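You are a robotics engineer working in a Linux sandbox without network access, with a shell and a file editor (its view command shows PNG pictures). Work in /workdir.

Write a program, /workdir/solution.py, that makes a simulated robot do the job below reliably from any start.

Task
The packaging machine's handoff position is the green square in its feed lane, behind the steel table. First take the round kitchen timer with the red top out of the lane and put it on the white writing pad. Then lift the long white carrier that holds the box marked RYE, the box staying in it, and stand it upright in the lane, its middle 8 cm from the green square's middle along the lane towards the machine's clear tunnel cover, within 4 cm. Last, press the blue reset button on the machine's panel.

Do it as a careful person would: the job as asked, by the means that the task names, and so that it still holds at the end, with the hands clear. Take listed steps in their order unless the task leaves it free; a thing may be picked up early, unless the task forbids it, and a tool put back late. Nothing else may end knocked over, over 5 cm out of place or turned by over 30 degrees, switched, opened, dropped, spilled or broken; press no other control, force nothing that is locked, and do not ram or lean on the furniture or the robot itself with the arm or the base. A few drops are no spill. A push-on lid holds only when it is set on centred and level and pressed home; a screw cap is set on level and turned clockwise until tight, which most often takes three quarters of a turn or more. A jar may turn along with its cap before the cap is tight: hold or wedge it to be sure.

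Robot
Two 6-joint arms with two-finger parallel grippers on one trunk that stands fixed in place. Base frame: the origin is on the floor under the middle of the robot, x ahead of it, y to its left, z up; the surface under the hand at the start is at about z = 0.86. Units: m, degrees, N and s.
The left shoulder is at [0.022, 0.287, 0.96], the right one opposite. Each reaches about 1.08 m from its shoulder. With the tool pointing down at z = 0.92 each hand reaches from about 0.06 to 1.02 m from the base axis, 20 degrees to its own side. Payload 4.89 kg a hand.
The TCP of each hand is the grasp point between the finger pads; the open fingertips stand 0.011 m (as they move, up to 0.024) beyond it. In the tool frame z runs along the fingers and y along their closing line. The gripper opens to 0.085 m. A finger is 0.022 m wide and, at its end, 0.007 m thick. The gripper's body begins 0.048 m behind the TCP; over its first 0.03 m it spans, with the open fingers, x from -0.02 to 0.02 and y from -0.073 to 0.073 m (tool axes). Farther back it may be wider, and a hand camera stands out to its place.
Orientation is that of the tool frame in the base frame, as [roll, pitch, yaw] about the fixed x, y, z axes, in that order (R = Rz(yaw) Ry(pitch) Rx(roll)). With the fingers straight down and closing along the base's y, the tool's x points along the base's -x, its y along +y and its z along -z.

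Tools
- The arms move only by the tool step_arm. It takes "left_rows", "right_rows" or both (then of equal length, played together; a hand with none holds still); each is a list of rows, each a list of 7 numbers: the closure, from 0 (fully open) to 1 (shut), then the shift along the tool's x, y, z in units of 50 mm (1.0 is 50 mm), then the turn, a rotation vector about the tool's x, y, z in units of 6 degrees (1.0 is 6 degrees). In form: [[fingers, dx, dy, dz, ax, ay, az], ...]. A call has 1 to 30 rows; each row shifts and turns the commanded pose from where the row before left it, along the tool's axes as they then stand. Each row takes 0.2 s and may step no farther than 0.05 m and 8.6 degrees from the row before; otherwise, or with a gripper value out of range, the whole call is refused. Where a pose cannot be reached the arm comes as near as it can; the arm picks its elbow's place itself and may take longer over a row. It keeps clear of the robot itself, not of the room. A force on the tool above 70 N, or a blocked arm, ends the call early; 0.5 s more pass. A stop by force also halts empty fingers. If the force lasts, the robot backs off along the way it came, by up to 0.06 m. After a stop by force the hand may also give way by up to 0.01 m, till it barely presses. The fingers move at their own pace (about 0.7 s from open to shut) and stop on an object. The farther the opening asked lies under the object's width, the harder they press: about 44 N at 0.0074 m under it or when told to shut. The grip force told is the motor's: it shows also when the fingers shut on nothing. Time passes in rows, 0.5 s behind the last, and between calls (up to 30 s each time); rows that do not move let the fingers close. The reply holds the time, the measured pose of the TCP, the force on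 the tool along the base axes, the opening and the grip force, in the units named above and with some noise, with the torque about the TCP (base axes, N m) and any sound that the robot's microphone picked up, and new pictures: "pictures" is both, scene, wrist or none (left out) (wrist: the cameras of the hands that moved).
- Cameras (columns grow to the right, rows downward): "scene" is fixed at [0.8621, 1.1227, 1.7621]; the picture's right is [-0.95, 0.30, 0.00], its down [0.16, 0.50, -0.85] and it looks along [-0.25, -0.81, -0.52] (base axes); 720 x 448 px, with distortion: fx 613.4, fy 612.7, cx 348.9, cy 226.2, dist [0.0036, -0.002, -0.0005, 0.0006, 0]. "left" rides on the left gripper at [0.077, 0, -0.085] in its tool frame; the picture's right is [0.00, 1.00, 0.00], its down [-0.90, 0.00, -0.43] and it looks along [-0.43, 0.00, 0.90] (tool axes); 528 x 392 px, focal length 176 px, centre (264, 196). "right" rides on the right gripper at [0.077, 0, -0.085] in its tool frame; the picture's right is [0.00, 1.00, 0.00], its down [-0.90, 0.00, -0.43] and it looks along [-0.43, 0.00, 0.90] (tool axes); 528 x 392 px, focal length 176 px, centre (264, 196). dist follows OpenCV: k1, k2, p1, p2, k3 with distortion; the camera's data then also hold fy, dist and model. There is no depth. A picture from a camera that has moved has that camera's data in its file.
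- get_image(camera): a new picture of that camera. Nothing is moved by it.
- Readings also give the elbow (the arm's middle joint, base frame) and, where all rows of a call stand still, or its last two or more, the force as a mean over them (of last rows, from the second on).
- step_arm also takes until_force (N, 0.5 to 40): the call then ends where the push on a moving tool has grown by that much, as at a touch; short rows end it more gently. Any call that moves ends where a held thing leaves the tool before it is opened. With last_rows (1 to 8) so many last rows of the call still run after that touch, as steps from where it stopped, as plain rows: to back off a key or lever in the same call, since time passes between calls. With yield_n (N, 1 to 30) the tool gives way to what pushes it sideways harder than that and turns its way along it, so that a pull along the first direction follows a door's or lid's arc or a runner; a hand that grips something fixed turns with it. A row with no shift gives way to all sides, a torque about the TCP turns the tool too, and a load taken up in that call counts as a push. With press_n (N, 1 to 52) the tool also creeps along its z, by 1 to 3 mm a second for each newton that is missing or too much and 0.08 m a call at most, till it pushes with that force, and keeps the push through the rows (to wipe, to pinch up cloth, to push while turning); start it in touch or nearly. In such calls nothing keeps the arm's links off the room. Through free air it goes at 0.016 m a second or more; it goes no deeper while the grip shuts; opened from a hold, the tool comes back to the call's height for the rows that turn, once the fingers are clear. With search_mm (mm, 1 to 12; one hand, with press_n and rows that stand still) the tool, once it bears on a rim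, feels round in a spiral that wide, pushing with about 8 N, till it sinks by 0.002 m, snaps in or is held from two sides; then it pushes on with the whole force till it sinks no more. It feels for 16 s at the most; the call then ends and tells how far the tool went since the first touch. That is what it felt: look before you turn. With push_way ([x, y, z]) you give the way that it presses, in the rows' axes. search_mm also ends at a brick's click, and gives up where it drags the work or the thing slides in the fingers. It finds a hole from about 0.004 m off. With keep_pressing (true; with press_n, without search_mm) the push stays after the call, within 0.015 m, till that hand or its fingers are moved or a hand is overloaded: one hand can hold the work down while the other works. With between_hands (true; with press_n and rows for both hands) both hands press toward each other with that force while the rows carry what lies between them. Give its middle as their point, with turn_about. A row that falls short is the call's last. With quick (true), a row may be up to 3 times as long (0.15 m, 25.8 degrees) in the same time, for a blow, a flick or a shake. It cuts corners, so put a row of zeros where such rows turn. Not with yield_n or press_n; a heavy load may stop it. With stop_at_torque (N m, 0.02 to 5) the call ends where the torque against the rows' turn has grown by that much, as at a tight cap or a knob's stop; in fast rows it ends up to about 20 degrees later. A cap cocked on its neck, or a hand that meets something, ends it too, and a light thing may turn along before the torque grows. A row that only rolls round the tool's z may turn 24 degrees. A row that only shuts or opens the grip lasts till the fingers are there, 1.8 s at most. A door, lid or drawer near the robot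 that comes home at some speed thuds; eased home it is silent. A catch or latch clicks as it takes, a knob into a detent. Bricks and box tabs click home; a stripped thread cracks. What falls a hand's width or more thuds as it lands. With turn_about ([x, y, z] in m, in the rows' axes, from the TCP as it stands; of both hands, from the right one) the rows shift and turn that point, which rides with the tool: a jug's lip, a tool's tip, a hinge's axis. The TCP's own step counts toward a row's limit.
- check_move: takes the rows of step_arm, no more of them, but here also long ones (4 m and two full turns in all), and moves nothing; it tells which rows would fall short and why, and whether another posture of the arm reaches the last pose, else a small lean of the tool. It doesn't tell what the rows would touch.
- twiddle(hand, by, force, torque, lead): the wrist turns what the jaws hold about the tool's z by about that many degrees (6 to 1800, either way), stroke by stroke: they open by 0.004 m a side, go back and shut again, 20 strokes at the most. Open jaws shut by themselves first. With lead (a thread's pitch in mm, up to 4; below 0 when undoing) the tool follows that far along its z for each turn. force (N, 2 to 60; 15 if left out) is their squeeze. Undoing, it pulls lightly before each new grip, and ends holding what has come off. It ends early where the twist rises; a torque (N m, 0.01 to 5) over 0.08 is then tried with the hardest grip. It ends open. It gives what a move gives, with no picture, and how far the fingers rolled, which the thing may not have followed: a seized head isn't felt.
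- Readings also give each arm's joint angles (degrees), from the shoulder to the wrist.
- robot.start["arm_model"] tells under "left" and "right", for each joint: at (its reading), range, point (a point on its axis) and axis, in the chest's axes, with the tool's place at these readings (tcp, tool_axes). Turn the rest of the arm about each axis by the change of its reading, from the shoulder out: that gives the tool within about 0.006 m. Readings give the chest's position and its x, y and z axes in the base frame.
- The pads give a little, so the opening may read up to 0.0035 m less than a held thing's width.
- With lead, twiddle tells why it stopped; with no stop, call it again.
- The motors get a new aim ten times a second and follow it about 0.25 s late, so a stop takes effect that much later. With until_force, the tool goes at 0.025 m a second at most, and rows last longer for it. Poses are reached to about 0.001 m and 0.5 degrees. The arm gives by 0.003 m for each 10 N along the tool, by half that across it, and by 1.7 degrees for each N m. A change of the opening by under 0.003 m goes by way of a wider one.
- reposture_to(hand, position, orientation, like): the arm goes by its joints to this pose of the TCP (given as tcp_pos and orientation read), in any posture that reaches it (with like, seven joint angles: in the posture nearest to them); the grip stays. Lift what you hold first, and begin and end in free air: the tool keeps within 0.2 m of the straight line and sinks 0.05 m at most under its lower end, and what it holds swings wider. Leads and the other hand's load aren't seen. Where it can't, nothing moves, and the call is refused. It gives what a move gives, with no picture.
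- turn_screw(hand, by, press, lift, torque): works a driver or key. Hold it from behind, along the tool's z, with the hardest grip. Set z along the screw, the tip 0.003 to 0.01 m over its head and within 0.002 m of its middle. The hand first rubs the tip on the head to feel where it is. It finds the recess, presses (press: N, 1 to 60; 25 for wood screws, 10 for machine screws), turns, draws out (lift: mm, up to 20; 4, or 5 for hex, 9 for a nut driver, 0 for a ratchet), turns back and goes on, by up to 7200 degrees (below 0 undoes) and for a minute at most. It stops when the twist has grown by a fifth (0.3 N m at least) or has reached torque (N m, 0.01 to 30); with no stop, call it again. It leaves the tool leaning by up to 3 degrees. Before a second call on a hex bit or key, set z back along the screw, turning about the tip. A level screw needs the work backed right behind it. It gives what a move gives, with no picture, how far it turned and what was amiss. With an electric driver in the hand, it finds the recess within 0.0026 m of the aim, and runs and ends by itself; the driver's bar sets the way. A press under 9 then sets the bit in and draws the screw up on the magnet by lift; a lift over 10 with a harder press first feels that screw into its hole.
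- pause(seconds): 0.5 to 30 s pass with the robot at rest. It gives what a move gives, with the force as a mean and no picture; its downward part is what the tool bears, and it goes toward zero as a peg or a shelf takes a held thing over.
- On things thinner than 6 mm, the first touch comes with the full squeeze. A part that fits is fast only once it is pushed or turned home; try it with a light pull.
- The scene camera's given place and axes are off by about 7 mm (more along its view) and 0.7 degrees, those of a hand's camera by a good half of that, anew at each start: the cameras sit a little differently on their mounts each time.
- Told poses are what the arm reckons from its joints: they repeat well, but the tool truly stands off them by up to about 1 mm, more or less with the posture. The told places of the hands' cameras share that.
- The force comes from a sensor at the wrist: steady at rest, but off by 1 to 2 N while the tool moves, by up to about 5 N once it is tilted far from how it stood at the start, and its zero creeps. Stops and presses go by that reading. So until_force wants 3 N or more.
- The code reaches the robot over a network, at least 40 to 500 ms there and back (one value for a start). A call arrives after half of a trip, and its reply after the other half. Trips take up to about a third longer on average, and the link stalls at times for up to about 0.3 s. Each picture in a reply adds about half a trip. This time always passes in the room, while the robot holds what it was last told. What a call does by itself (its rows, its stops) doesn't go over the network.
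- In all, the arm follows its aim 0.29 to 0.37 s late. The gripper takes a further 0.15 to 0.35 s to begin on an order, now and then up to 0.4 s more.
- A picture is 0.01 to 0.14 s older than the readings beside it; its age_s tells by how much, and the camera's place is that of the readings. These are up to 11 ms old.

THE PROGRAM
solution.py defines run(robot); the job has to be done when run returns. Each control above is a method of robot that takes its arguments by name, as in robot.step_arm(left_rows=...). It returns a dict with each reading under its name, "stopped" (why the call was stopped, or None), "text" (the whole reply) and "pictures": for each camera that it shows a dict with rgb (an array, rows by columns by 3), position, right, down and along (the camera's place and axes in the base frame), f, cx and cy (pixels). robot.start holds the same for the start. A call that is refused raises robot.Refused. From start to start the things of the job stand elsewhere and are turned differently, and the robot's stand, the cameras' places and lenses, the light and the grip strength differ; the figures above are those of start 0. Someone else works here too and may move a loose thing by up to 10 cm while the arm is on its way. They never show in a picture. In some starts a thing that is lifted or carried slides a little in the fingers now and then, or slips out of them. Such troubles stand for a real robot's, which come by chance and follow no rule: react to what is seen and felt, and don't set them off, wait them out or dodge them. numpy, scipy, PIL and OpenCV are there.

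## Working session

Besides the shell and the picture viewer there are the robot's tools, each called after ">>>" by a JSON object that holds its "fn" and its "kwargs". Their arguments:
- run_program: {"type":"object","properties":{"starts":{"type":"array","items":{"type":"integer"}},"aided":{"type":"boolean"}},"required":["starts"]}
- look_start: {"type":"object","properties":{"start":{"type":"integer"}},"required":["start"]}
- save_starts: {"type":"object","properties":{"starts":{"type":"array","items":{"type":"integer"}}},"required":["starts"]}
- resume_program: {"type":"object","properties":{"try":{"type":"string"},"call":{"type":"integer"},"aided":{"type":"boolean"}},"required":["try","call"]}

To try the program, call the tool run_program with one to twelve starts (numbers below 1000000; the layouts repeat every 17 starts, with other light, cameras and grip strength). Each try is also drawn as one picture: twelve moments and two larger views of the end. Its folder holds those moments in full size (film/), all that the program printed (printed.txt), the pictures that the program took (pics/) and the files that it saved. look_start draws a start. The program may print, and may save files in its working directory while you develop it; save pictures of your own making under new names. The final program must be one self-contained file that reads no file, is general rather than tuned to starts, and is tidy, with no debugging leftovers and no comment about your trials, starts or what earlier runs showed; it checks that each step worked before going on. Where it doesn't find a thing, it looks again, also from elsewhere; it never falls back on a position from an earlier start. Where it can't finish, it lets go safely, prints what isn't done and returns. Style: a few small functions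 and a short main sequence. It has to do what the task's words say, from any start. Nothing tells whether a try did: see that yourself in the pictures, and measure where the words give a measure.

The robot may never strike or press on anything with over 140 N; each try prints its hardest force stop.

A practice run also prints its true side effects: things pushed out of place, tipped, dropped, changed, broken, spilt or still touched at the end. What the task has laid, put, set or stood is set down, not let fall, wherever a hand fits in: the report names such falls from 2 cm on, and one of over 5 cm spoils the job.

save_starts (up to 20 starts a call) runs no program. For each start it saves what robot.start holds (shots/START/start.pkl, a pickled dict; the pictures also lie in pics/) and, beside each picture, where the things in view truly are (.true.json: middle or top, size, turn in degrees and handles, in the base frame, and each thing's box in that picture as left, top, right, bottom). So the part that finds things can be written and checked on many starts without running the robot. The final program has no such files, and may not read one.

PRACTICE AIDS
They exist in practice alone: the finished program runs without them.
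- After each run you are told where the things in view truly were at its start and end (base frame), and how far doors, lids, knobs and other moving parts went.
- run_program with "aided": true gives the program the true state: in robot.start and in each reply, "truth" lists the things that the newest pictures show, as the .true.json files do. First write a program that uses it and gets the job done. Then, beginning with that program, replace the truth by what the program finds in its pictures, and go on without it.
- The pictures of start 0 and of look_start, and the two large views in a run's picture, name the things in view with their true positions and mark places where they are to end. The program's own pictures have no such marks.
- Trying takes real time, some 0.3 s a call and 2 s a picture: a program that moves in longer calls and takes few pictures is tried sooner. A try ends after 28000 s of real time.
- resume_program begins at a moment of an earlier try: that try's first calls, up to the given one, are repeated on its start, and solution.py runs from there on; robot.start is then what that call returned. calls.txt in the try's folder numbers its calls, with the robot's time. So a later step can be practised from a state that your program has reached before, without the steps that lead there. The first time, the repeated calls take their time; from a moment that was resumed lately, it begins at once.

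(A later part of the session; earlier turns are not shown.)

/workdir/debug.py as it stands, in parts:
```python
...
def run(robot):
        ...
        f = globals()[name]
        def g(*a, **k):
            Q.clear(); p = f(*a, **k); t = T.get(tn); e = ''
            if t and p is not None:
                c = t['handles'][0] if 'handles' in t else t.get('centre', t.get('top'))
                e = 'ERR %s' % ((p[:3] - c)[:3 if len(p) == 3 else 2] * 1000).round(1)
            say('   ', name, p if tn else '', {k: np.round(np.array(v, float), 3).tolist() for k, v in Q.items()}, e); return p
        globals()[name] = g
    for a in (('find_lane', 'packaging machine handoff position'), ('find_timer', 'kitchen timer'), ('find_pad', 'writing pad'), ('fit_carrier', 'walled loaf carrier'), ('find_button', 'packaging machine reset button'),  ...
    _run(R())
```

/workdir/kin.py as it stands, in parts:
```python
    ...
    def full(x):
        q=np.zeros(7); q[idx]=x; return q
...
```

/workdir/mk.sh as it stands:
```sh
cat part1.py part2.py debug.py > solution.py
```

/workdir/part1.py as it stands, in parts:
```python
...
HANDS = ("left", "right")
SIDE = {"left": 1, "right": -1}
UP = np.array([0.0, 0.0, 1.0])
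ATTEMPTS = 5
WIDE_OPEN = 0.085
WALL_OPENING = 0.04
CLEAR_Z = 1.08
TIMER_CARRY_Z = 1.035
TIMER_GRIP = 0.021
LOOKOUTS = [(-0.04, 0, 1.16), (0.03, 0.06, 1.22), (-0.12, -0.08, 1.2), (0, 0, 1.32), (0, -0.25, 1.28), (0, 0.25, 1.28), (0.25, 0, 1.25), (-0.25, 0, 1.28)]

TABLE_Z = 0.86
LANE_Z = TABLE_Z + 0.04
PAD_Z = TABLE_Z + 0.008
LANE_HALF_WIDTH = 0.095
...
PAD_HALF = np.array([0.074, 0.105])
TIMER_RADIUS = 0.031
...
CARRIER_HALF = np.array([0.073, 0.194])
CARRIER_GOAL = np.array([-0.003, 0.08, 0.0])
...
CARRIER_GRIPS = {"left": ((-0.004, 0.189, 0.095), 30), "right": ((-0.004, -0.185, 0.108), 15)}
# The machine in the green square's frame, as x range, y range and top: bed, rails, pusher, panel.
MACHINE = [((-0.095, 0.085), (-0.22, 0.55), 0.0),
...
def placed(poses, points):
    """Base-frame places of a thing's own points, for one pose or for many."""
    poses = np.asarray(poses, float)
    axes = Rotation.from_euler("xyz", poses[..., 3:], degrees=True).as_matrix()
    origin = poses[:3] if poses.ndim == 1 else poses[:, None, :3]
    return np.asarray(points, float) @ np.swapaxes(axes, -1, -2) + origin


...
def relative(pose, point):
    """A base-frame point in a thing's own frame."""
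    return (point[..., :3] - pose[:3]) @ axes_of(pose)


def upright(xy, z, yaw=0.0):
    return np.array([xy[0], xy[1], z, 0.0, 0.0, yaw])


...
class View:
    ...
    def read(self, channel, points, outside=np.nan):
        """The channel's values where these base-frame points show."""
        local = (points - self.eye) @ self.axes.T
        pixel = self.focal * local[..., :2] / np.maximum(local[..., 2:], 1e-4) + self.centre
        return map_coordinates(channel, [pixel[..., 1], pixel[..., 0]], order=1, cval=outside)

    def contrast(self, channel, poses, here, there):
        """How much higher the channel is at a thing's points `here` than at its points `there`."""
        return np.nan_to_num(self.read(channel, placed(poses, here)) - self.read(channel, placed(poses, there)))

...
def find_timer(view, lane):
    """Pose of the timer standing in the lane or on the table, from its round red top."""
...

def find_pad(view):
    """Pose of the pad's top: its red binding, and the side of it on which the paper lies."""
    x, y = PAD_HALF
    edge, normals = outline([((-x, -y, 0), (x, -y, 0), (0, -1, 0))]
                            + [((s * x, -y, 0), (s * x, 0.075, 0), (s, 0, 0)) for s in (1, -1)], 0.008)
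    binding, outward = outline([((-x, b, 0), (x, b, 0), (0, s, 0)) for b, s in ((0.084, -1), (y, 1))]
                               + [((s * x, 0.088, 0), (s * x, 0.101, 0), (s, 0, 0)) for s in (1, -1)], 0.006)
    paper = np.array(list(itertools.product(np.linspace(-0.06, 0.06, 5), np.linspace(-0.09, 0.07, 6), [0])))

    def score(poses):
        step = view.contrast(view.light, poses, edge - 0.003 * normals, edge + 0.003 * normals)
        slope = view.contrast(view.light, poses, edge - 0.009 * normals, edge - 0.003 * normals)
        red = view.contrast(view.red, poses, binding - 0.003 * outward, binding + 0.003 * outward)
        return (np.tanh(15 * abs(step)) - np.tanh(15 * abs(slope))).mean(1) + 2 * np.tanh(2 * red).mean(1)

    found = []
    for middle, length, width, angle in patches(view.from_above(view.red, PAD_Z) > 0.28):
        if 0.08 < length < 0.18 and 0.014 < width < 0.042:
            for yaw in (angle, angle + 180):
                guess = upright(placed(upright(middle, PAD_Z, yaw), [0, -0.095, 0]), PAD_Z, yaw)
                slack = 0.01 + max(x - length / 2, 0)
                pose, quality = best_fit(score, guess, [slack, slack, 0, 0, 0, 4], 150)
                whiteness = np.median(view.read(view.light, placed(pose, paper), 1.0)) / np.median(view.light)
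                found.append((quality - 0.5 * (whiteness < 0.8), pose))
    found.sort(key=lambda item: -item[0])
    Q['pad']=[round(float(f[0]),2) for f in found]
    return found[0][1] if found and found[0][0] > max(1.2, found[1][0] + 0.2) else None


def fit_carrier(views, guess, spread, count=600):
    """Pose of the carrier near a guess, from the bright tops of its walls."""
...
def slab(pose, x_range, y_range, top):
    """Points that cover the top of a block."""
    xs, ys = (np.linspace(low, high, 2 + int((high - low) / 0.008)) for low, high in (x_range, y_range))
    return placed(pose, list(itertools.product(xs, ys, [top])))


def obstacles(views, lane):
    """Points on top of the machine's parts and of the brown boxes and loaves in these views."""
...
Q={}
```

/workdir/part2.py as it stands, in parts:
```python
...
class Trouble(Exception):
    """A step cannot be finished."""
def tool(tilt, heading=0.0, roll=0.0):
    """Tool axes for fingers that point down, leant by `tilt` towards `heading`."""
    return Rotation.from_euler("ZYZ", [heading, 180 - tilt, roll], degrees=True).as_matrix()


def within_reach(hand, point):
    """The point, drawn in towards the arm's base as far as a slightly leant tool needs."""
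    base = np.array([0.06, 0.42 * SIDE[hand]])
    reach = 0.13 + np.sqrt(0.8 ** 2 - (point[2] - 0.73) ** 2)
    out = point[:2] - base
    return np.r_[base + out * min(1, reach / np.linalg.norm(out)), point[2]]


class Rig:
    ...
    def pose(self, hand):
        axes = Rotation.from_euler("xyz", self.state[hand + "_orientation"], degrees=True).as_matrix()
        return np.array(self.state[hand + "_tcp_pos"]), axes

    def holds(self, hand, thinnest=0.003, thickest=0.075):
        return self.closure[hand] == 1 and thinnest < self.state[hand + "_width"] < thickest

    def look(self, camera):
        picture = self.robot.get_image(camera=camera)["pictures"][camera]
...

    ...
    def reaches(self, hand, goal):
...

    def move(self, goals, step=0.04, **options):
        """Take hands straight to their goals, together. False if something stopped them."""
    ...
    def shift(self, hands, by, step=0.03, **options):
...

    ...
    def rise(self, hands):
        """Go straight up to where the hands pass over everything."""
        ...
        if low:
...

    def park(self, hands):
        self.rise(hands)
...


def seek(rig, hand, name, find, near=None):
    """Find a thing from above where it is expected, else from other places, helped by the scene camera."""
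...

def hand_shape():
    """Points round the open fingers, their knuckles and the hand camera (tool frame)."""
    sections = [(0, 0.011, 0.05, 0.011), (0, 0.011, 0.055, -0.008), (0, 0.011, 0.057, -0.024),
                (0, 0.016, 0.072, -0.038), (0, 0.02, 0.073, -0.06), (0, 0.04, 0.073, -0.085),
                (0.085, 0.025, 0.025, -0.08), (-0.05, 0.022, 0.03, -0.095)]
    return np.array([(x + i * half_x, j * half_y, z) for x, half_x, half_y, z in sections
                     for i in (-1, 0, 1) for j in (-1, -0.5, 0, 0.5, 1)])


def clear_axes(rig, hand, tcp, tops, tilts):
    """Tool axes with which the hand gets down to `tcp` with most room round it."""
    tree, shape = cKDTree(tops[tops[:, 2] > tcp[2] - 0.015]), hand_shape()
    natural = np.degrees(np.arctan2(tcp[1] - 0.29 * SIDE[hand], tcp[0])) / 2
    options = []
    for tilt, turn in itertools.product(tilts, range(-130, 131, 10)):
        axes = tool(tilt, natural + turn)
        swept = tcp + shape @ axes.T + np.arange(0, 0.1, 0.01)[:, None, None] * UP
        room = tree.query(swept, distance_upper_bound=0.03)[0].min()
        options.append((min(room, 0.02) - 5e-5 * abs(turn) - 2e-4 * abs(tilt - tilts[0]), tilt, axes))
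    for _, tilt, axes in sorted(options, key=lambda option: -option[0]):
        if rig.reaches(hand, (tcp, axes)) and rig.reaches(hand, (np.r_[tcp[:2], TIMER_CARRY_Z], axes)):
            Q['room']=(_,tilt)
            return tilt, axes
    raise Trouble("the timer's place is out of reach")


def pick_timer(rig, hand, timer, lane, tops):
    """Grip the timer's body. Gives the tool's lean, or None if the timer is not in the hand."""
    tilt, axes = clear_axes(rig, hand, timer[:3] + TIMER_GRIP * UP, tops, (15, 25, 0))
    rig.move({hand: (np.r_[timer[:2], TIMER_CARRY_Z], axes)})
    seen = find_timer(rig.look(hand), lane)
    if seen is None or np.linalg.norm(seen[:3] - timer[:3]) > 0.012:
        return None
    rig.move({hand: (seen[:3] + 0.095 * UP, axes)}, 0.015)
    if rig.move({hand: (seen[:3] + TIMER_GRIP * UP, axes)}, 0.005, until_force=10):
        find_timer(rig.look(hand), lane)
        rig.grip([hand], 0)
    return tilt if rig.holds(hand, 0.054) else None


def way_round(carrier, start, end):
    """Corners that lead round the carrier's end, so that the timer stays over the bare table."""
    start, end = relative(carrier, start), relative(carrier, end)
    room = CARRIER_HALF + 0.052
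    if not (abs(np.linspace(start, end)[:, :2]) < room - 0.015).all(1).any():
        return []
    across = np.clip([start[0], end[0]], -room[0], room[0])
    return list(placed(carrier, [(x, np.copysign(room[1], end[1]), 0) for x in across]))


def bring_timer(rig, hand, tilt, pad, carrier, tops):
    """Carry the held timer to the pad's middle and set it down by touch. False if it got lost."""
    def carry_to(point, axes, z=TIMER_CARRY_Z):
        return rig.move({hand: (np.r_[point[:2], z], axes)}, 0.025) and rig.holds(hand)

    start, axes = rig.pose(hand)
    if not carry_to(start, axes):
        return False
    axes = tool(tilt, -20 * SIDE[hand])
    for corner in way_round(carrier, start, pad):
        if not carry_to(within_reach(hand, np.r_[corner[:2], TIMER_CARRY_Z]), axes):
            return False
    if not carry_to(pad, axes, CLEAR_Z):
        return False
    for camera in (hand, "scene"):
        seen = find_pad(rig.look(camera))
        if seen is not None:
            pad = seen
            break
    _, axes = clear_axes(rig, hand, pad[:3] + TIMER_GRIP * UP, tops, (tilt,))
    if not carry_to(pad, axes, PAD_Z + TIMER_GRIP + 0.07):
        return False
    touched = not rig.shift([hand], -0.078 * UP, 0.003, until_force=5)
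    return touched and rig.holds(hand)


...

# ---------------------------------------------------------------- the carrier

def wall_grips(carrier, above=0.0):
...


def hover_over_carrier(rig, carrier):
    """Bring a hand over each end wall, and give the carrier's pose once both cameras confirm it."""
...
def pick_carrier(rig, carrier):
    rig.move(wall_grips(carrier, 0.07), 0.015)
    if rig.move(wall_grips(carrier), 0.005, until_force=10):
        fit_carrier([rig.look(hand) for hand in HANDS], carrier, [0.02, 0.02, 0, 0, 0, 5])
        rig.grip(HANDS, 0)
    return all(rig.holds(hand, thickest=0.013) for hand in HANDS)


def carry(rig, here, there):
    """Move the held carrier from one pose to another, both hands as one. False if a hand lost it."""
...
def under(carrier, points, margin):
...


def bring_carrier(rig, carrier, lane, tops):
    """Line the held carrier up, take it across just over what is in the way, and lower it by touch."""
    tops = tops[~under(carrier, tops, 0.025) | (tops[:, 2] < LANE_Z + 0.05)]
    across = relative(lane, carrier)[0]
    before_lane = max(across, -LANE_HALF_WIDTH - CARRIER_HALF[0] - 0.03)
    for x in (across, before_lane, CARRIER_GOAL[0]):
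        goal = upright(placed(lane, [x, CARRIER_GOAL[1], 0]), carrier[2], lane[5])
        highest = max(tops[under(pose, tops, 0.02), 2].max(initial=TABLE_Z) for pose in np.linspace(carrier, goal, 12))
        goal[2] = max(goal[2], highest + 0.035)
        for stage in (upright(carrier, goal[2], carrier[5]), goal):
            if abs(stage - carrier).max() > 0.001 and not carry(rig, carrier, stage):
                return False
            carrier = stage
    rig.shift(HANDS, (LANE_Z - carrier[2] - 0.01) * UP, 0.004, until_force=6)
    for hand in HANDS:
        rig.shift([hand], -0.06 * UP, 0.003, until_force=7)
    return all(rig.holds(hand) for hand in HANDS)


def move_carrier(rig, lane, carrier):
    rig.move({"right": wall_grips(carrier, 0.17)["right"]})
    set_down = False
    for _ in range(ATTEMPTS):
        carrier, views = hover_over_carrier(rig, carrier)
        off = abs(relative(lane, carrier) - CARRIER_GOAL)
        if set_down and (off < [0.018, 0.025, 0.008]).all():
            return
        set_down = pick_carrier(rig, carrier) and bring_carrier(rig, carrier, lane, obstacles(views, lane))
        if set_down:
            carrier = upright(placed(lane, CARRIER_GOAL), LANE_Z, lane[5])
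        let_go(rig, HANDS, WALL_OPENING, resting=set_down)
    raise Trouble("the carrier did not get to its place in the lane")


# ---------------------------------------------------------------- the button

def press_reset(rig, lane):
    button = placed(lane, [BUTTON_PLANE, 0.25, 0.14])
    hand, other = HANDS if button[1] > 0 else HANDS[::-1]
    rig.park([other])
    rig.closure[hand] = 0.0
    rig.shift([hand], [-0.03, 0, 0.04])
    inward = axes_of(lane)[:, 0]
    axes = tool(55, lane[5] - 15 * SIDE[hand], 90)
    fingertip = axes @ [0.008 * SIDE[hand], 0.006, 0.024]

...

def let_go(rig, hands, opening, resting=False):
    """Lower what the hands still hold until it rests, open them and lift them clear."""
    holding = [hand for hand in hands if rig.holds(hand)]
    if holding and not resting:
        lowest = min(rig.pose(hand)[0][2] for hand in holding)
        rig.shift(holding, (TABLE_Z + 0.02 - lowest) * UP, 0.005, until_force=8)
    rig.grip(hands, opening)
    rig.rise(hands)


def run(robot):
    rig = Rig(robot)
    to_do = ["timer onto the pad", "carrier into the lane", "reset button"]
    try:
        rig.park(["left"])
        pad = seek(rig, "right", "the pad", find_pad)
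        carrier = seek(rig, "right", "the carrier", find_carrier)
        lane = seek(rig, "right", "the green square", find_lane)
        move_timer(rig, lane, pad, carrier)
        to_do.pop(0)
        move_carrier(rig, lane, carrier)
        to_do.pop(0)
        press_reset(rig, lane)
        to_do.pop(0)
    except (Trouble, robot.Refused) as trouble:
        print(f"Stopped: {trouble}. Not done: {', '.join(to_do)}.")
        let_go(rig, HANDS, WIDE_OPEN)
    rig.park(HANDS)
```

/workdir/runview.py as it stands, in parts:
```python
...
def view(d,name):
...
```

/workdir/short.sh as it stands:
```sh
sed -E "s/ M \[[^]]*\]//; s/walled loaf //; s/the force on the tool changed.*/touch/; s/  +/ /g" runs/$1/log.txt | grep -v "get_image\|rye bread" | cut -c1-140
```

```bash
cd /workdir && cp part1.py old_part1.py && cp part2.py old_part2.py && python3 - <<'E'
s=open('part1.py').read()
a=s.index("# The machine in the green"); b=s.index("BUTTON_PLANE")
s=s[:a]+'''# The machine's parts in the green square's frame: x range, y range, top.
MACHINE = {"bed": ((-0.1, 0.1), (-0.22, 0.55), 0.0),
           "near rail": ((-0.1, -0.09), (0.16, 0.55), 0.03),
           "far rail": ((0.09, 0.1), (-0.22, 0.55), 0.03),
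           "guide": ((0.115, 0.16), (-0.22, 0.55), 0.04),
           "carriage": ((0.112, 0.16), (-0.15, -0.12), 0.055),
           "pusher": ((-0.078, 0.16), (-0.19, -0.15), 0.08),
           "knobs": ((0.15, 0.2), (0.09, 0.5), 0.14),
           "panel": ((0.15, 0.2), (0.09, 0.5), 0.24)}
'''+s[b:]
s=s.replace("TIMER_CARRY_Z = 1.035\nTIMER_GRIP = 0.021\n","HOVER_Z = 1.05\nAPPROACH_Z = 1.01\nTIMER_CARRY_Z = 1.014\nTIMER_GRIP_HEIGHTS = (0.021, 0.055)\n")
s=s.replace('''def find_pad(view):''','''def timer_is_at(view, timer):
    """Whether the near edge of the red top shows where a timer at this pose has it."""
    towards = view.eye - timer[:3]
    angles = np.arctan2(towards[1], towards[0]) + np.linspace(-0.8, 0.8, 9)
    inside, outside = (np.c_[radius * np.cos(angles), radius * np.sin(angles), np.full(9, 0.05)]
                       for radius in (TIMER_RADIUS - 0.012, TIMER_RADIUS + 0.012))
    Q['at']=view.contrast(view.red, timer, inside, outside)
    return (view.contrast(view.red, timer, inside, outside) > 0.25).mean() > 0.7


def find_pad(view):''')
open('part1.py','w').write(s)

s=open('part2.py').read()
a=s.index("def hand_shape():"); b=s.index("def way_round")
s=s[:a]+'''def hand_shape():
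    """Points round the open fingers, their knuckles and the hand camera (tool frame)."""
    sections = [(0, 0.011, 0.05, 0.011), (0, 0.011, 0.053, -0.008), (0, 0.014, 0.06, -0.022),
                (0, 0.018, 0.072, -0.032), (0, 0.02, 0.073, -0.06), (0, 0.04, 0.073, -0.085),
                (0.085, 0.025, 0.025, -0.08), (-0.05, 0.022, 0.03, -0.095)]
    return np.array([(x + i * half_x, j * half_y, z) for x, half_x, half_y, z in sections
                     for i in (-1, 0, 1) for j in (-1, -0.5, 0, 0.5, 1)])


def roomy_grip(rig, hand, foot, tops, heights, tilts):
    """Height, lean and tool axes with which the hand has most room round a timer standing at `foot`."""
    natural = np.degrees(np.arctan2(foot[1] - 0.29 * SIDE[hand], foot[0])) / 2
    shape, options = hand_shape(), []
    for height in heights:
        tree = cKDTree(tops[tops[:, 2] > foot[2] + height - 0.018])
        for tilt, turn in itertools.product(tilts, range(-130, 131, 5)):
            axes = tool(tilt, natural + turn)
            swept = foot + shape @ axes.T + np.arange(height, 0.12, 0.01)[:, None, None] * UP
            room = min(tree.query(swept, distance_upper_bound=0.02)[0].min(), 0.02)
            cost = 4e-5 * abs(turn) + 1.5e-4 * tilt + 0.35 * height - room + (room < 0.007)
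            options.append((cost, height, tilt, axes))
    for _, height, tilt, axes in sorted(options, key=lambda option: option[0]):
        if rig.reaches(hand, (np.r_[foot[:2], APPROACH_Z], axes)):
            Q['room']=(_,height,tilt)
            return height, tilt, axes
    raise Trouble("the timer's place is out of reach")


def pick_timer(rig, hand, timer, lane, tops):
    """Grip the timer. Gives the grip's height and lean, or None if the timer is not in the hand."""
    rig.move({hand: (within_reach(hand, np.r_[timer[:2], HOVER_Z]), tool(15))})
    timer = find_timer(rig.look(hand), lane)
    if timer is None:
        return None
    height, tilt, axes = roomy_grip(rig, hand, timer[:3], tops, TIMER_GRIP_HEIGHTS, (15, 25, 35))
    rig.move({hand: (np.r_[timer[:2], APPROACH_Z], axes)}, 0.015)
    if rig.move({hand: (timer[:3] + height * UP, axes)}, 0.005, until_force=7) and timer_is_at(rig.look(hand), timer):
        rig.grip([hand], 0)
    return (height, tilt) if rig.holds(hand, thinnest=0.054) else None


'''+s[b:]
a=s.index("def bring_timer"); b=s.index("# ---------------------------------------------------------------- the carrier")
s=s[:a]+'''def bring_timer(rig, hand, height, tilt, pad, carrier, tops):
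    """Carry the held timer to the pad's middle and set it down by touch. False if it got lost."""
    def carry_to(point, z, axes):
        return rig.move({hand: (np.r_[point[:2], z], axes)}, 0.025) and rig.holds(hand)

    start, axes = rig.pose(hand)
    if not carry_to(start, APPROACH_Z, axes):
        return False
    z, axes = TIMER_CARRY_Z + height, tool(tilt, -20 * SIDE[hand])
    for corner in [start] + way_round(carrier, start, pad):
        if not carry_to(within_reach(hand, np.r_[corner[:2], z]), z, axes):
            return False
    if not carry_to(pad, CLEAR_Z, axes):
        return False
    for camera in (hand, "scene"):
        seen = find_pad(rig.look(camera))
        if seen is not None:
            pad = seen
            break
    axes = roomy_grip(rig, hand, pad[:3], tops, [height], [tilt])[2]
    if not carry_to(pad, PAD_Z + height + 0.06, axes):
        return False
    touched = not rig.shift([hand], -0.068 * UP, 0.003, until_force=5)
    return touched and rig.holds(hand)


def move_timer(rig, lane, pad, carrier):
    hand, near, set_down = "right", lane, False
    for _ in range(ATTEMPTS + 3):
        timer = seek(rig, hand, "the timer", lambda view: find_timer(view, lane), near)
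        if set_down:
            pad = seek(rig, hand, "the pad", find_pad, timer)
            if (abs(relative(pad, timer)[:2]) < PAD_HALF - TIMER_RADIUS).all():
                return
        if timer[0] > 0.7 and timer[1] * SIDE[hand] < -0.01:
            rig.park([hand])
            hand = nearer_hand(timer)
            rig.move({hand: (within_reach(hand, timer[:3] * [1, 1, 0] + LOOKOUTS[0]), tool(8))})
        walls = slab(carrier, *zip(-CARRIER_HALF, CARRIER_HALF), 0.13)
        tops = np.vstack([obstacles([rig.look(hand)], lane), walls])
        grip = pick_timer(rig, hand, timer, lane, tops)
        set_down = grip is not None and bring_timer(rig, hand, *grip, pad, carrier, tops)
        near = rig.pose(hand)[0]
        let_go(rig, [hand], WIDE_OPEN, resting=set_down)
    raise Trouble("the timer did not get onto the pad")


'''+s[b:]
s=s.replace('''def within_reach(hand, point):''','''def nearer_hand(point):
    return "left" if point[1] > 0 else "right"


def within_reach(hand, point):''')
a=s.index("def bring_carrier"); b=s.index("# ---------------------------------------------------------------- the button")
s=s[:a]+'''def bring_carrier(rig, carrier, lane, tops):
    """Line the held carrier up and take it across, just over what is in the way.

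    Gives the pose that it got to: it stops short over the bare table if one end has slid down in
    the fingers, which bends both wrists the same way.
    """
    tops = tops[~under(carrier, tops, 0.025) | (tops[:, 2] < LANE_Z + 0.05)]
    across = relative(lane, carrier)[0]
    before_lane = max(across, -LANE_HALF_WIDTH - CARRIER_HALF[0] - 0.03)
    for x in (across, before_lane, CARRIER_GOAL[0]):
        goal = upright(placed(lane, [x, CARRIER_GOAL[1], 0]), TABLE_Z + 0.035, lane[5])
        highest = max(tops[under(pose, tops, 0.02), 2].max(initial=0) for pose in np.linspace(carrier, goal, 12))
        goal[2] = max(goal[2], carrier[2], highest + 0.05)
        for stage in (upright(carrier, goal[2], carrier[5]), goal):
            if abs(stage - carrier).max() > 0.001 and not carry(rig, carrier, stage):
                return carrier
            carrier = stage
            sag = abs(sum(rig.state[hand + "_moment"][0] for hand in HANDS))
            if sag > 1.0 and not under(carrier, tops, 0.02).any():
                return carrier
    return carrier


def move_carrier(rig, lane, carrier):
    rig.move(wall_grips(carrier, 0.17))
    set_down = False
    for _ in range(ATTEMPTS + 1):
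        carrier, views = hover_over_carrier(rig, carrier)
        off = abs(relative(lane, carrier) - CARRIER_GOAL)
        if set_down and (off < [0.018, 0.025, 0.008]).all():
            return
        if pick_carrier(rig, carrier):
            carrier = bring_carrier(rig, carrier, lane, obstacles(views, lane))
            carrier[2] = LANE_Z if relative(lane, carrier)[0] > -LANE_HALF_WIDTH else TABLE_Z
        set_down = let_go(rig, HANDS, WALL_OPENING)
    raise Trouble("the carrier did not get to its place in the lane")


'''+s[b:]
a=s.index("def let_go"); b=s.index("def run(robot)")
s=s[:a]+'''def let_go(rig, hands, opening, resting=False):
    """Lower what the hands hold until it rests, open them and lift them clear. True if it was set down."""
    holding = [hand for hand in hands if rig.holds(hand)]
    if holding and not resting:
        for group in [holding] + [[hand] for hand in holding if len(holding) > 1]:
            lowest = min(rig.pose(hand)[0][2] for hand in group)
            rig.shift(group, (TABLE_Z + 0.02 - lowest) * UP, 0.004, until_force=7)
    set_down = any(rig.holds(hand) for hand in hands)
    rig.grip(hands, opening)
    rig.rise(hands)
    return set_down


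'''+s[b:]
s=s.replace("if rig.move(wall_grips(carrier), 0.005, until_force=10):\n        fit_carrier([rig.look(hand) for hand in HANDS], carrier, [0.02, 0.02, 0, 0, 0, 5])\n","if rig.move(wall_grips(carrier), 0.005, until_force=5):\n")
open('part2.py','w').write(s)
s=open('part1.py').read().replace("WALL_OPENING = 0.04","WALL_OPENING = 0.028"); open('part1.py','w').write(s)
s=open('debug.py').read().replace("('clear_axes', None)","('roomy_grip', None), ('timer_is_at', None)"); open('debug.py','w').write(s)
E
sh mk.sh; python3 -c "import solution"
```

```text
(no output)
```

>>> {"fn": "run_program", "kwargs": {"starts": [2,4,6], "aided": true}}

```text
start 2: the program crashed; ended at 19 s after 13 calls; force stops 0; side effects: none; picture: runs/010_start2/film.png
truly, at the start (base frame, m): kitchen timer middle [0.911, -0.39, 0.917], turned -118.0 degrees; writing pad middle [0.296, -0.054, 0.864], turned 102.0 degrees; walled loaf carrier middle [0.612, -0.251, 0.929], turned 0.0 degrees; packaging machine handoff position top [0.88, -0.32, 0.9], turned -90.0 degrees; packaging machine reset button middle [1.054, -0.08, 1.04], slid to -0.0 (shut 0.0, open 0.004); bread block middle [0.6, -0.65, 0.919]; small rye bread box middle [0.617, -0.25, 0.92], turned -90.0 degrees; feed pusher middle [0.913, -0.479, 0.949], slid to 0.0 (shut 0.0, open 1.28); small white bread box middle [0.687, 0.11, 0.915], turned -92.0 degrees; dial middle [0.911, -0.39, 0.948], turned to 0.0 degrees (shut 0.0, open 355.0); ink pad middle [0.82, -0.635, 0.868], turned -90.0 degrees
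truly, at the end (base frame, m): kitchen timer middle [0.911, -0.39, 0.917], turned -118.0 degrees; writing pad middle [0.296, -0.054, 0.864], turned 102.0 degrees; walled loaf carrier middle [0.612, -0.251, 0.929], turned 0.0 degrees; packaging machine handoff position top [0.88, -0.32, 0.9], turned -90.0 degrees; packaging machine reset button middle [1.054, -0.08, 1.04], slid to -0.0 (shut 0.0, open 0.004); dial middle [0.911, -0.39, 0.948], turned to 0.0 degrees (shut 0.0, open 355.0); packaging machine emergency stop middle [1.04, -0.18, 1.145], slid to 0.0 (shut 0.0, open 0.008); feed pusher middle [0.913, -0.479, 0.949], slid to 0.0 (shut 0.0, open 1.28); packaging machine start button middle [1.054, -0.19, 1.04], slid to -0.0 (shut 0.0, open 0.004); packaging machine stop button middle [1.054, -0.135, 1.04], slid to -0.0 (shut 0.0, open 0.004); small rye bread box middle [0.617, -0.25, 0.92], turned -90.0 degrees; tunnel guard lid middle [0.753, 0.5, 1.039], turned to -0.0 degrees (shut 0.0, open 195.0); counter clear button middle [1.054, -0.025, 1.04], slid to -0.0 (shut 0.0, open 0.004); ink pad middle [0.82, -0.635, 0.868], turned -90.0 degrees; rubber stamp middle [0.96, -0.63, 0.899], turned -90.0 degrees; heater switch middle [1.051, 0.04, 1.04], turned to 35.0 degrees (shut -35.0, open 35.0)
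truly, parts that move: packaging machine reset button slides from 0 (shut) to 4 (open) mm: -0 at the start, -0 to -0 on the way, -0 at the end; feed pusher slides from 0 (shut) to 1280 (open) mm: 0 at the start, 0 to 0 on the way, 0 at the end; dial turns from 0 (shut) to 355 (open) degrees: 0 at the start, 0 to 0 on the way, 0 at the end; tunnel guard lid turns from 0 (shut) to 195 (open) degrees: -0 at the start, -0 to -0 on the way, -0 at the end; tool drawer slides from 0 (shut) to 360 (open) mm: 0 at the start, 0 to 0 on the way, 0 at the end; packaging machine emergency stop slides from 0 (shut) to 8 (open) mm: 0 at the start, 0 to 0 on the way, 0 at the end; packaging machine start button slides from 0 (shut) to 4 (open) mm: -0 at the start, -0 to -0 on the way, -0 at the end; packaging machine stop button slides from 0 (shut) to 4 (open) mm: -0 at the start, -0 to -0 on the way, -0 at the end
Traceback (most recent call last):
  File "solution.py", line 691, in run
    _run(R())
    ~~~~^^^^^
  File "solution.py", line 638, in run
    move_timer(rig, lane, pad, carrier)
    ~~~~~~~~~~^^^^^^^^^^^^^^^^^^^^^^^^^
  File "solution.py", line 490, in move_timer
    tops = np.vstack([obstacles([rig.look(hand)], lane), walls])
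                      ~~~~~~~~~^^^^^^^^^^^^^^^^^^^^^^^^
  File "solution.py", line 288, in obstacles
    tops = [slab(lane, *part) for part in MACHINE]
            ~~~~^^^^^^^^^^^^^
  File "solution.py", line 282, in slab
    xs, ys = (np.linspace(low, high, 2 + int((high - low) / 0.008)) for low, high in (x_range, y_range))
    ^^^^^^
  File "solution.py", line 282, in <genexpr>
    xs, ys = (np.linspace(low, high, 2 + int((high - low) / 0.008)) for low, high in (x_range, y_range))
                                                                        ^^^^^^^^^
ValueError: not enough values to unpack (expected 2, got 1)

start 4: the program crashed; ended at 16 s after 13 calls; force stops 0; side effects: none; picture: runs/010_start4/film.png
truly, at the start (base frame, m): kitchen timer middle [0.885, -0.289, 0.917], turned -48.0 degrees; writing pad middle [0.421, 0.165, 0.864], turned 31.0 degrees; walled loaf carrier middle [0.545, -0.272, 0.929], turned 0.0 degrees; packaging machine handoff position top [0.88, -0.27, 0.9], turned -90.0 degrees; packaging machine reset button middle [1.054, -0.03, 1.04], slid to -0.0 (shut 0.0, open 0.004); small rye bread box middle [0.55, -0.27, 0.92], turned -90.0 degrees; small white bread box middle [0.62, 0.09, 0.915], turned -92.0 degrees; bread block middle [0.6, -0.6, 0.919]
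truly, at the end (base frame, m): kitchen timer middle [0.885, -0.289, 0.917], turned -48.0 degrees; writing pad middle [0.421, 0.165, 0.864], turned 31.0 degrees; walled loaf carrier middle [0.545, -0.272, 0.929], turned 0.0 degrees; packaging machine handoff position top [0.88, -0.27, 0.9], turned -90.0 degrees; packaging machine reset button middle [1.054, -0.03, 1.04], slid to -0.0 (shut 0.0, open 0.004); dial middle [0.885, -0.289, 0.948], turned to 0.0 degrees (shut 0.0, open 355.0); packaging machine emergency stop middle [1.04, -0.13, 1.145], slid to 0.0 (shut 0.0, open 0.008); feed pusher middle [0.913, -0.429, 0.949], slid to 0.0 (shut 0.0, open 1.28); packaging machine start button middle [1.054, -0.14, 1.04], slid to -0.0 (shut 0.0, open 0.004); packaging machine stop button middle [1.054, -0.085, 1.04], slid to -0.0 (shut 0.0, open 0.004); tunnel guard lid middle [0.753, 0.55, 1.039], turned to -0.0 degrees (shut 0.0, open 195.0); small rye bread box middle [0.55, -0.27, 0.92], turned -90.0 degrees; counter clear button middle [1.054, 0.025, 1.04], slid to -0.0 (shut 0.0, open 0.004); ink pad middle [0.82, -0.585, 0.868], turned -90.0 degrees; rubber stamp middle [0.96, -0.58, 0.899], turned -90.0 degrees; heater switch middle [1.051, 0.09, 1.04], turned to 35.0 degrees (shut -35.0, open 35.0)
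truly, parts that move: packaging machine reset button slides from 0 (shut) to 4 (open) mm: -0 at the start, -0 to -0 on the way, -0 at the end; tunnel guard lid turns from 0 (shut) to 195 (open) degrees: -0 at the start, -0 to -0 on the way, -0 at the end; dial turns from 0 (shut) to 355 (open) degrees: 0 at the start, 0 to 0 on the way, 0 at the end; packaging machine emergency stop slides from 0 (shut) to 8 (open) mm: 0 at the start, 0 to 0 on the way, 0 at the end; feed pusher slides from 0 (shut) to 1280 (open) mm: 0 at the start, 0 to 0 on the way, 0 at the end; packaging machine start button slides from 0 (shut) to 4 (open) mm: -0 at the start, -0 to -0 on the way, -0 at the end; packaging machine stop button slides from 0 (shut) to 4 (open) mm: -0 at the start, -0 to -0 on the way, -0 at the end; counter clear button slides from 0 (shut) to 4 (open) mm: -0 at the start, -0 to -0 on the way, -0 at the end
Traceback (most recent call last):
  File "solution.py", line 691, in run
    _run(R())
    ~~~~^^^^^
  File "solution.py", line 638, in run
    move_timer(rig, lane, pad, carrier)
    ~~~~~~~~~~^^^^^^^^^^^^^^^^^^^^^^^^^
  File "solution.py", line 490, in move_timer
    tops = np.vstack([obstacles([rig.look(hand)], lane), walls])
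                      ~~~~~~~~~^^^^^^^^^^^^^^^^^^^^^^^^
  File "solution.py", line 288, in obstacles
    tops = [slab(lane, *part) for part in MACHINE]
            ~~~~^^^^^^^^^^^^^
  File "solution.py", line 282, in slab
    xs, ys = (np.linspace(low, high, 2 + int((high - low) / 0.008)) for low, high in (x_range, y_range))
    ^^^^^^
  File "solution.py", line 282, in <genexpr>
    xs, ys = (np.linspace(low, high, 2 + int((high - low) / 0.008)) for low, high in (x_range, y_range))
                                                                        ^^^^^^^^^
ValueError: not enough values to unpack (expected 2, got 1)

start 6: the program crashed; ended at 16 s after 13 calls; force stops 0; side effects: none; picture: runs/010_start6/film.png
truly, at the start (base frame, m): kitchen timer middle [0.873, -0.218, 0.917], turned 16.0 degrees; writing pad middle [0.454, 0.077, 0.864], turned 8.0 degrees; walled loaf carrier middle [0.545, -0.256, 0.929], turned 0.0 degrees; packaging machine handoff position top [0.88, -0.27, 0.9], turned -90.0 degrees; packaging machine reset button middle [1.054, -0.03, 1.04], slid to -0.0 (shut 0.0, open 0.004); small rye bread box middle [0.55, -0.254, 0.92], turned -90.0 degrees; small white bread box middle [0.62, 0.106, 0.915], turned -92.0 degrees
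truly, at the end (base frame, m): kitchen timer middle [0.873, -0.218, 0.917], turned 16.0 degrees; writing pad middle [0.454, 0.077, 0.864], turned 8.0 degrees; walled loaf carrier middle [0.545, -0.256, 0.929], turned 0.0 degrees; packaging machine handoff position top [0.88, -0.27, 0.9], turned -90.0 degrees; packaging machine reset button middle [1.054, -0.03, 1.04], slid to -0.0 (shut 0.0, open 0.004); dial middle [0.873, -0.218, 0.948], turned to 0.0 degrees (shut 0.0, open 355.0); packaging machine emergency stop middle [1.04, -0.13, 1.145], slid to 0.0 (shut 0.0, open 0.008); feed pusher middle [0.913, -0.429, 0.949], slid to 0.0 (shut 0.0, open 1.28); packaging machine start button middle [1.054, -0.14, 1.04], slid to -0.0 (shut 0.0, open 0.004); packaging machine stop button middle [1.054, -0.085, 1.04], slid to -0.0 (shut 0.0, open 0.004); tunnel guard lid middle [0.753, 0.55, 1.039], turned to -0.0 degrees (shut 0.0, open 195.0); small rye bread box middle [0.55, -0.254, 0.92], turned -90.0 degrees; counter clear button middle [1.054, 0.025, 1.04], slid to -0.0 (shut 0.0, open 0.004); ink pad middle [0.82, -0.585, 0.868], turned -90.0 degrees; rubber stamp middle [0.96, -0.58, 0.899], turned -90.0 degrees; heater switch middle [1.051, 0.09, 1.04], turned to 35.0 degrees (shut -35.0, open 35.0)
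truly, parts that move: packaging machine reset button slides from 0 (shut) to 4 (open) mm: -0 at the start, -0 to -0 on the way, -0 at the end; tunnel guard lid turns from 0 (shut) to 195 (open) degrees: -0 at the start, -0 to -0 on the way, -0 at the end; tool drawer slides from 0 (shut) to 360 (open) mm: 0 at the start, 0 to 0 on the way, 0 at the end; dial turns from 0 (shut) to 355 (open) degrees: 0 at the start, 0 to 0 on the way, 0 at the end; packaging machine emergency stop slides from 0 (shut) to 8 (open) mm: 0 at the start, 0 to 0 on the way, 0 at the end; packaging machine start button slides from 0 (shut) to 4 (open) mm: -0 at the start, -0 to -0 on the way, -0 at the end; feed pusher slides from 0 (shut) to 1280 (open) mm: 0 at the start, 0 to 0 on the way, 0 at the end; packaging machine stop button slides from 0 (shut) to 4 (open) mm: -0 at the start, -0 to -0 on the way, -0 at the end
Traceback (most recent call last):
  File "solution.py", line 691, in run
    _run(R())
    ~~~~^^^^^
  File "solution.py", line 638, in run
    move_timer(rig, lane, pad, carrier)
    ~~~~~~~~~~^^^^^^^^^^^^^^^^^^^^^^^^^
  File "solution.py", line 490, in move_timer
    tops = np.vstack([obstacles([rig.look(hand)], lane), walls])
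                      ~~~~~~~~~^^^^^^^^^^^^^^^^^^^^^^^^
  File "solution.py", line 288, in obstacles
    tops = [slab(lane, *part) for part in MACHINE]
            ~~~~^^^^^^^^^^^^^
  File "solution.py", line 282, in slab
    xs, ys = (np.linspace(low, high, 2 + int((high - low) / 0.008)) for low, high in (x_range, y_range))
    ^^^^^^
  File "solution.py", line 282, in <genexpr>
    xs, ys = (np.linspace(low, high, 2 + int((high - low) / 0.008)) for low, high in (x_range, y_range))
                                                                        ^^^^^^^^^
ValueError: not enough values to unpack (expected 2, got 1)
```

```bash
cd /workdir && sed -i 's/for part in MACHINE\]/for part in MACHINE.values()]/' part1.py && sh mk.sh
```

```text
(no output)
```

>>> {"fn": "run_program", "kwargs": {"starts": [4], "aided": true}}

```text
start 4: the program ran to its end; ended at 136 s after 76 calls; force stops 0; side effects: none; picture: runs/011_start4/film.png
truly, at the start (base frame, m): kitchen timer middle [0.885, -0.289, 0.917], turned -48.0 degrees; writing pad middle [0.421, 0.165, 0.864], turned 31.0 degrees; walled loaf carrier middle [0.545, -0.272, 0.929], turned 0.0 degrees; packaging machine handoff position top [0.88, -0.27, 0.9], turned -90.0 degrees; packaging machine reset button middle [1.054, -0.03, 1.04], slid to -0.0 (shut 0.0, open 0.004); small rye bread box middle [0.55, -0.27, 0.92], turned -90.0 degrees; small white bread box middle [0.62, 0.09, 0.915], turned -92.0 degrees; bread block middle [0.6, -0.6, 0.919]
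truly, at the end (base frame, m): kitchen timer middle [0.423, 0.167, 0.885], turned -22.0 degrees; writing pad middle [0.421, 0.165, 0.864], turned 31.0 degrees; walled loaf carrier middle [0.877, -0.192, 0.969], turned 0.0 degrees; packaging machine reset button middle [1.054, -0.03, 1.04], slid to -0.0 (shut 0.0, open 0.004); bread block middle [0.6, -0.6, 0.919]; tunnel guard lid middle [0.753, 0.55, 1.039], turned to -0.0 degrees (shut 0.0, open 195.0)
truly, parts that move: packaging machine reset button slides from 0 (shut) to 4 (open) mm: -0 at the start, -0 to 3.6 on the way, -0 at the end; tunnel guard lid turns from 0 (shut) to 195 (open) degrees: -0 at the start, -0 to -0 on the way, -0 at the end; dial turns from 0 (shut) to 355 (open) degrees: 0 at the start, 0 to 2.9 on the way, 1 at the end; packaging machine emergency stop slides from 0 (shut) to 8 (open) mm: 0 at the start, 0 to 0 on the way, 0 at the end; feed pusher slides from 0 (shut) to 1280 (open) mm: 0 at the start, 0 to 0 on the way, 0 at the end; packaging machine start button slides from 0 (shut) to 4 (open) mm: -0 at the start, -0 to -0 on the way, -0 at the end; packaging machine stop button slides from 0 (shut) to 4 (open) mm: -0 at the start, -0 to -0 on the way, -0 at the end; counter clear button slides from 0 (shut) to 4 (open) mm: -0 at the start, -0 to -0 on the way, -0 at the end
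```

```bash
cd /workdir && sh short.sh 011_start4 | sed -n 13,42p;  python3 sl.py 011
```

```text
14 17.8 r [0.8828, -0.2867, 1.0495] [-180 15 -180] F [-0.2, -0.2, 0.3] w 0.0852 0.0
 find_timer [ 0.8839 -0.2883 0.9 0. 0. 0. ] {'timer': [0.061, 0.063]} ERR [-1.1 0.7]
 roomy_grip {'room': [-0.01, 0.021, 15.0]} 
17 19.4 r [0.8842, -0.2881, 1.0098] [-180 15 180] F [-0.2, 0.0, -0.2] w 0.0852 0.0
18 23.7 r [0.884, -0.2881, 0.921] [180 15 180] F [-0.2, -0.3, -0.7] w 0.0852 0.1
 timer_is_at {'at': [1.05, 1.024, 0.993, 0.93, 1.027, 1.085, 1.058, 1.012, 1.019]} 
20 26.4 r [0.8838, -0.2878, 0.9215] [180 15 180] F [-0.5, 0.0, 1.7] w 0.0624 37.5
21 28.0 r [0.8838, -0.2875, 1.0091] [180 15 180] F [-0.4, -0.4, -2.3] w 0.0624 37.4
 TRUE kitchen timer [0.885, -0.288, 1.005] -48.0 0
22 29.3 r [0.8838, -0.2881, 1.0351] [ 180 15 -160] F [0.1, -0.1, -2.7] w 0.0624 37.2
 TRUE kitchen timer [0.885, -0.288, 1.031] -28.0 0
23 32.8 r [0.6689, -0.022, 1.0342] [ 180 15 -160] F [-0.3, -0.2, -2.5] w 0.062 36.6
 TRUE kitchen timer [0.67, -0.022, 1.03] -28.0 1
24 35.5 r [0.4211, -0.024, 1.0341] [-180 15 -160] F [0.1, -0.5, -2.7] w 0.062 36.8
 TRUE kitchen timer [0.422, -0.024, 1.03] -28.0 1
25 37.8 r [0.4216, 0.1675, 1.08] [ 180 15 -160] F [-0.5, -0.5, -3.1] w 0.062 37.1
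 TRUE kitchen timer [0.423, 0.168, 1.076] -28.0 0
 find_pad [ 0.4218 0.1657 0.868 0. 0. 31.7644] {'pad': [2.21, 1.53]} ERR [0.8 0.7]
 roomy_grip {'room': [-0.01, 0.021, 15.0]} 
28 40.1 r [0.4215, 0.1664, 0.9493] [-180 15 -157] F [-0.4, -0.7, -2.3] w 0.062 35.9
 TRUE kitchen timer [0.422, 0.167, 0.945] -22.0 1
29 45.2 r [0.4217, 0.1663, 0.8901] [ 180 15 -157] F [-0.3, 0.2, -0.6] w 0.0616 35.1
 ! stopped in row 23 (right hand): touch
 TRUE kitchen timer [0.423, 0.166, 0.885] -22.0 0
30 46.9 r [0.4217, 0.1663, 0.8902] [-180 15 -157] F [0.4, -0.2, -0.8] w 0.0852 0.1
31 49.2 r [0.4213, 0.1654, 1.0796] [-180 15 -157] F [-0.2, 0.1, -1.1] w 0.0852 0.0
32 50.8 r [0.3814, 0.1665, 1.1598] [ 180 8 -180] F [-0.3, 0.3, -0.9] w 0.0852 0.1
 find_timer [0.4225 0.1695 0.864 0. 0. 0. ] {'timer': [0.06, 0.06]} ERR [-0.5 2.5]
34 51.8 r [0.3821, 0.1695, 1.16] [-180 8 180] F [-0.3, 0.0, -0.4] w 0.0852 0.1
 find_pad [ 0.4212 0.1669 0.868 0. 0. 31.6105] {'pad': [2.27, 1.45]} ERR [0.2 1.9]
011_start4 4 4 4 4 4 4 5 | 11/6/0.1/-0.01 0/2/0.1/0.07 0/-1/0.2/0.05 4/-12/2.3/-0.13 4/-12/2.3/-0.03 4/-14/2.4/0.02 3/-12/1.2/-0.22 0/-8/0.2/-0.01
```

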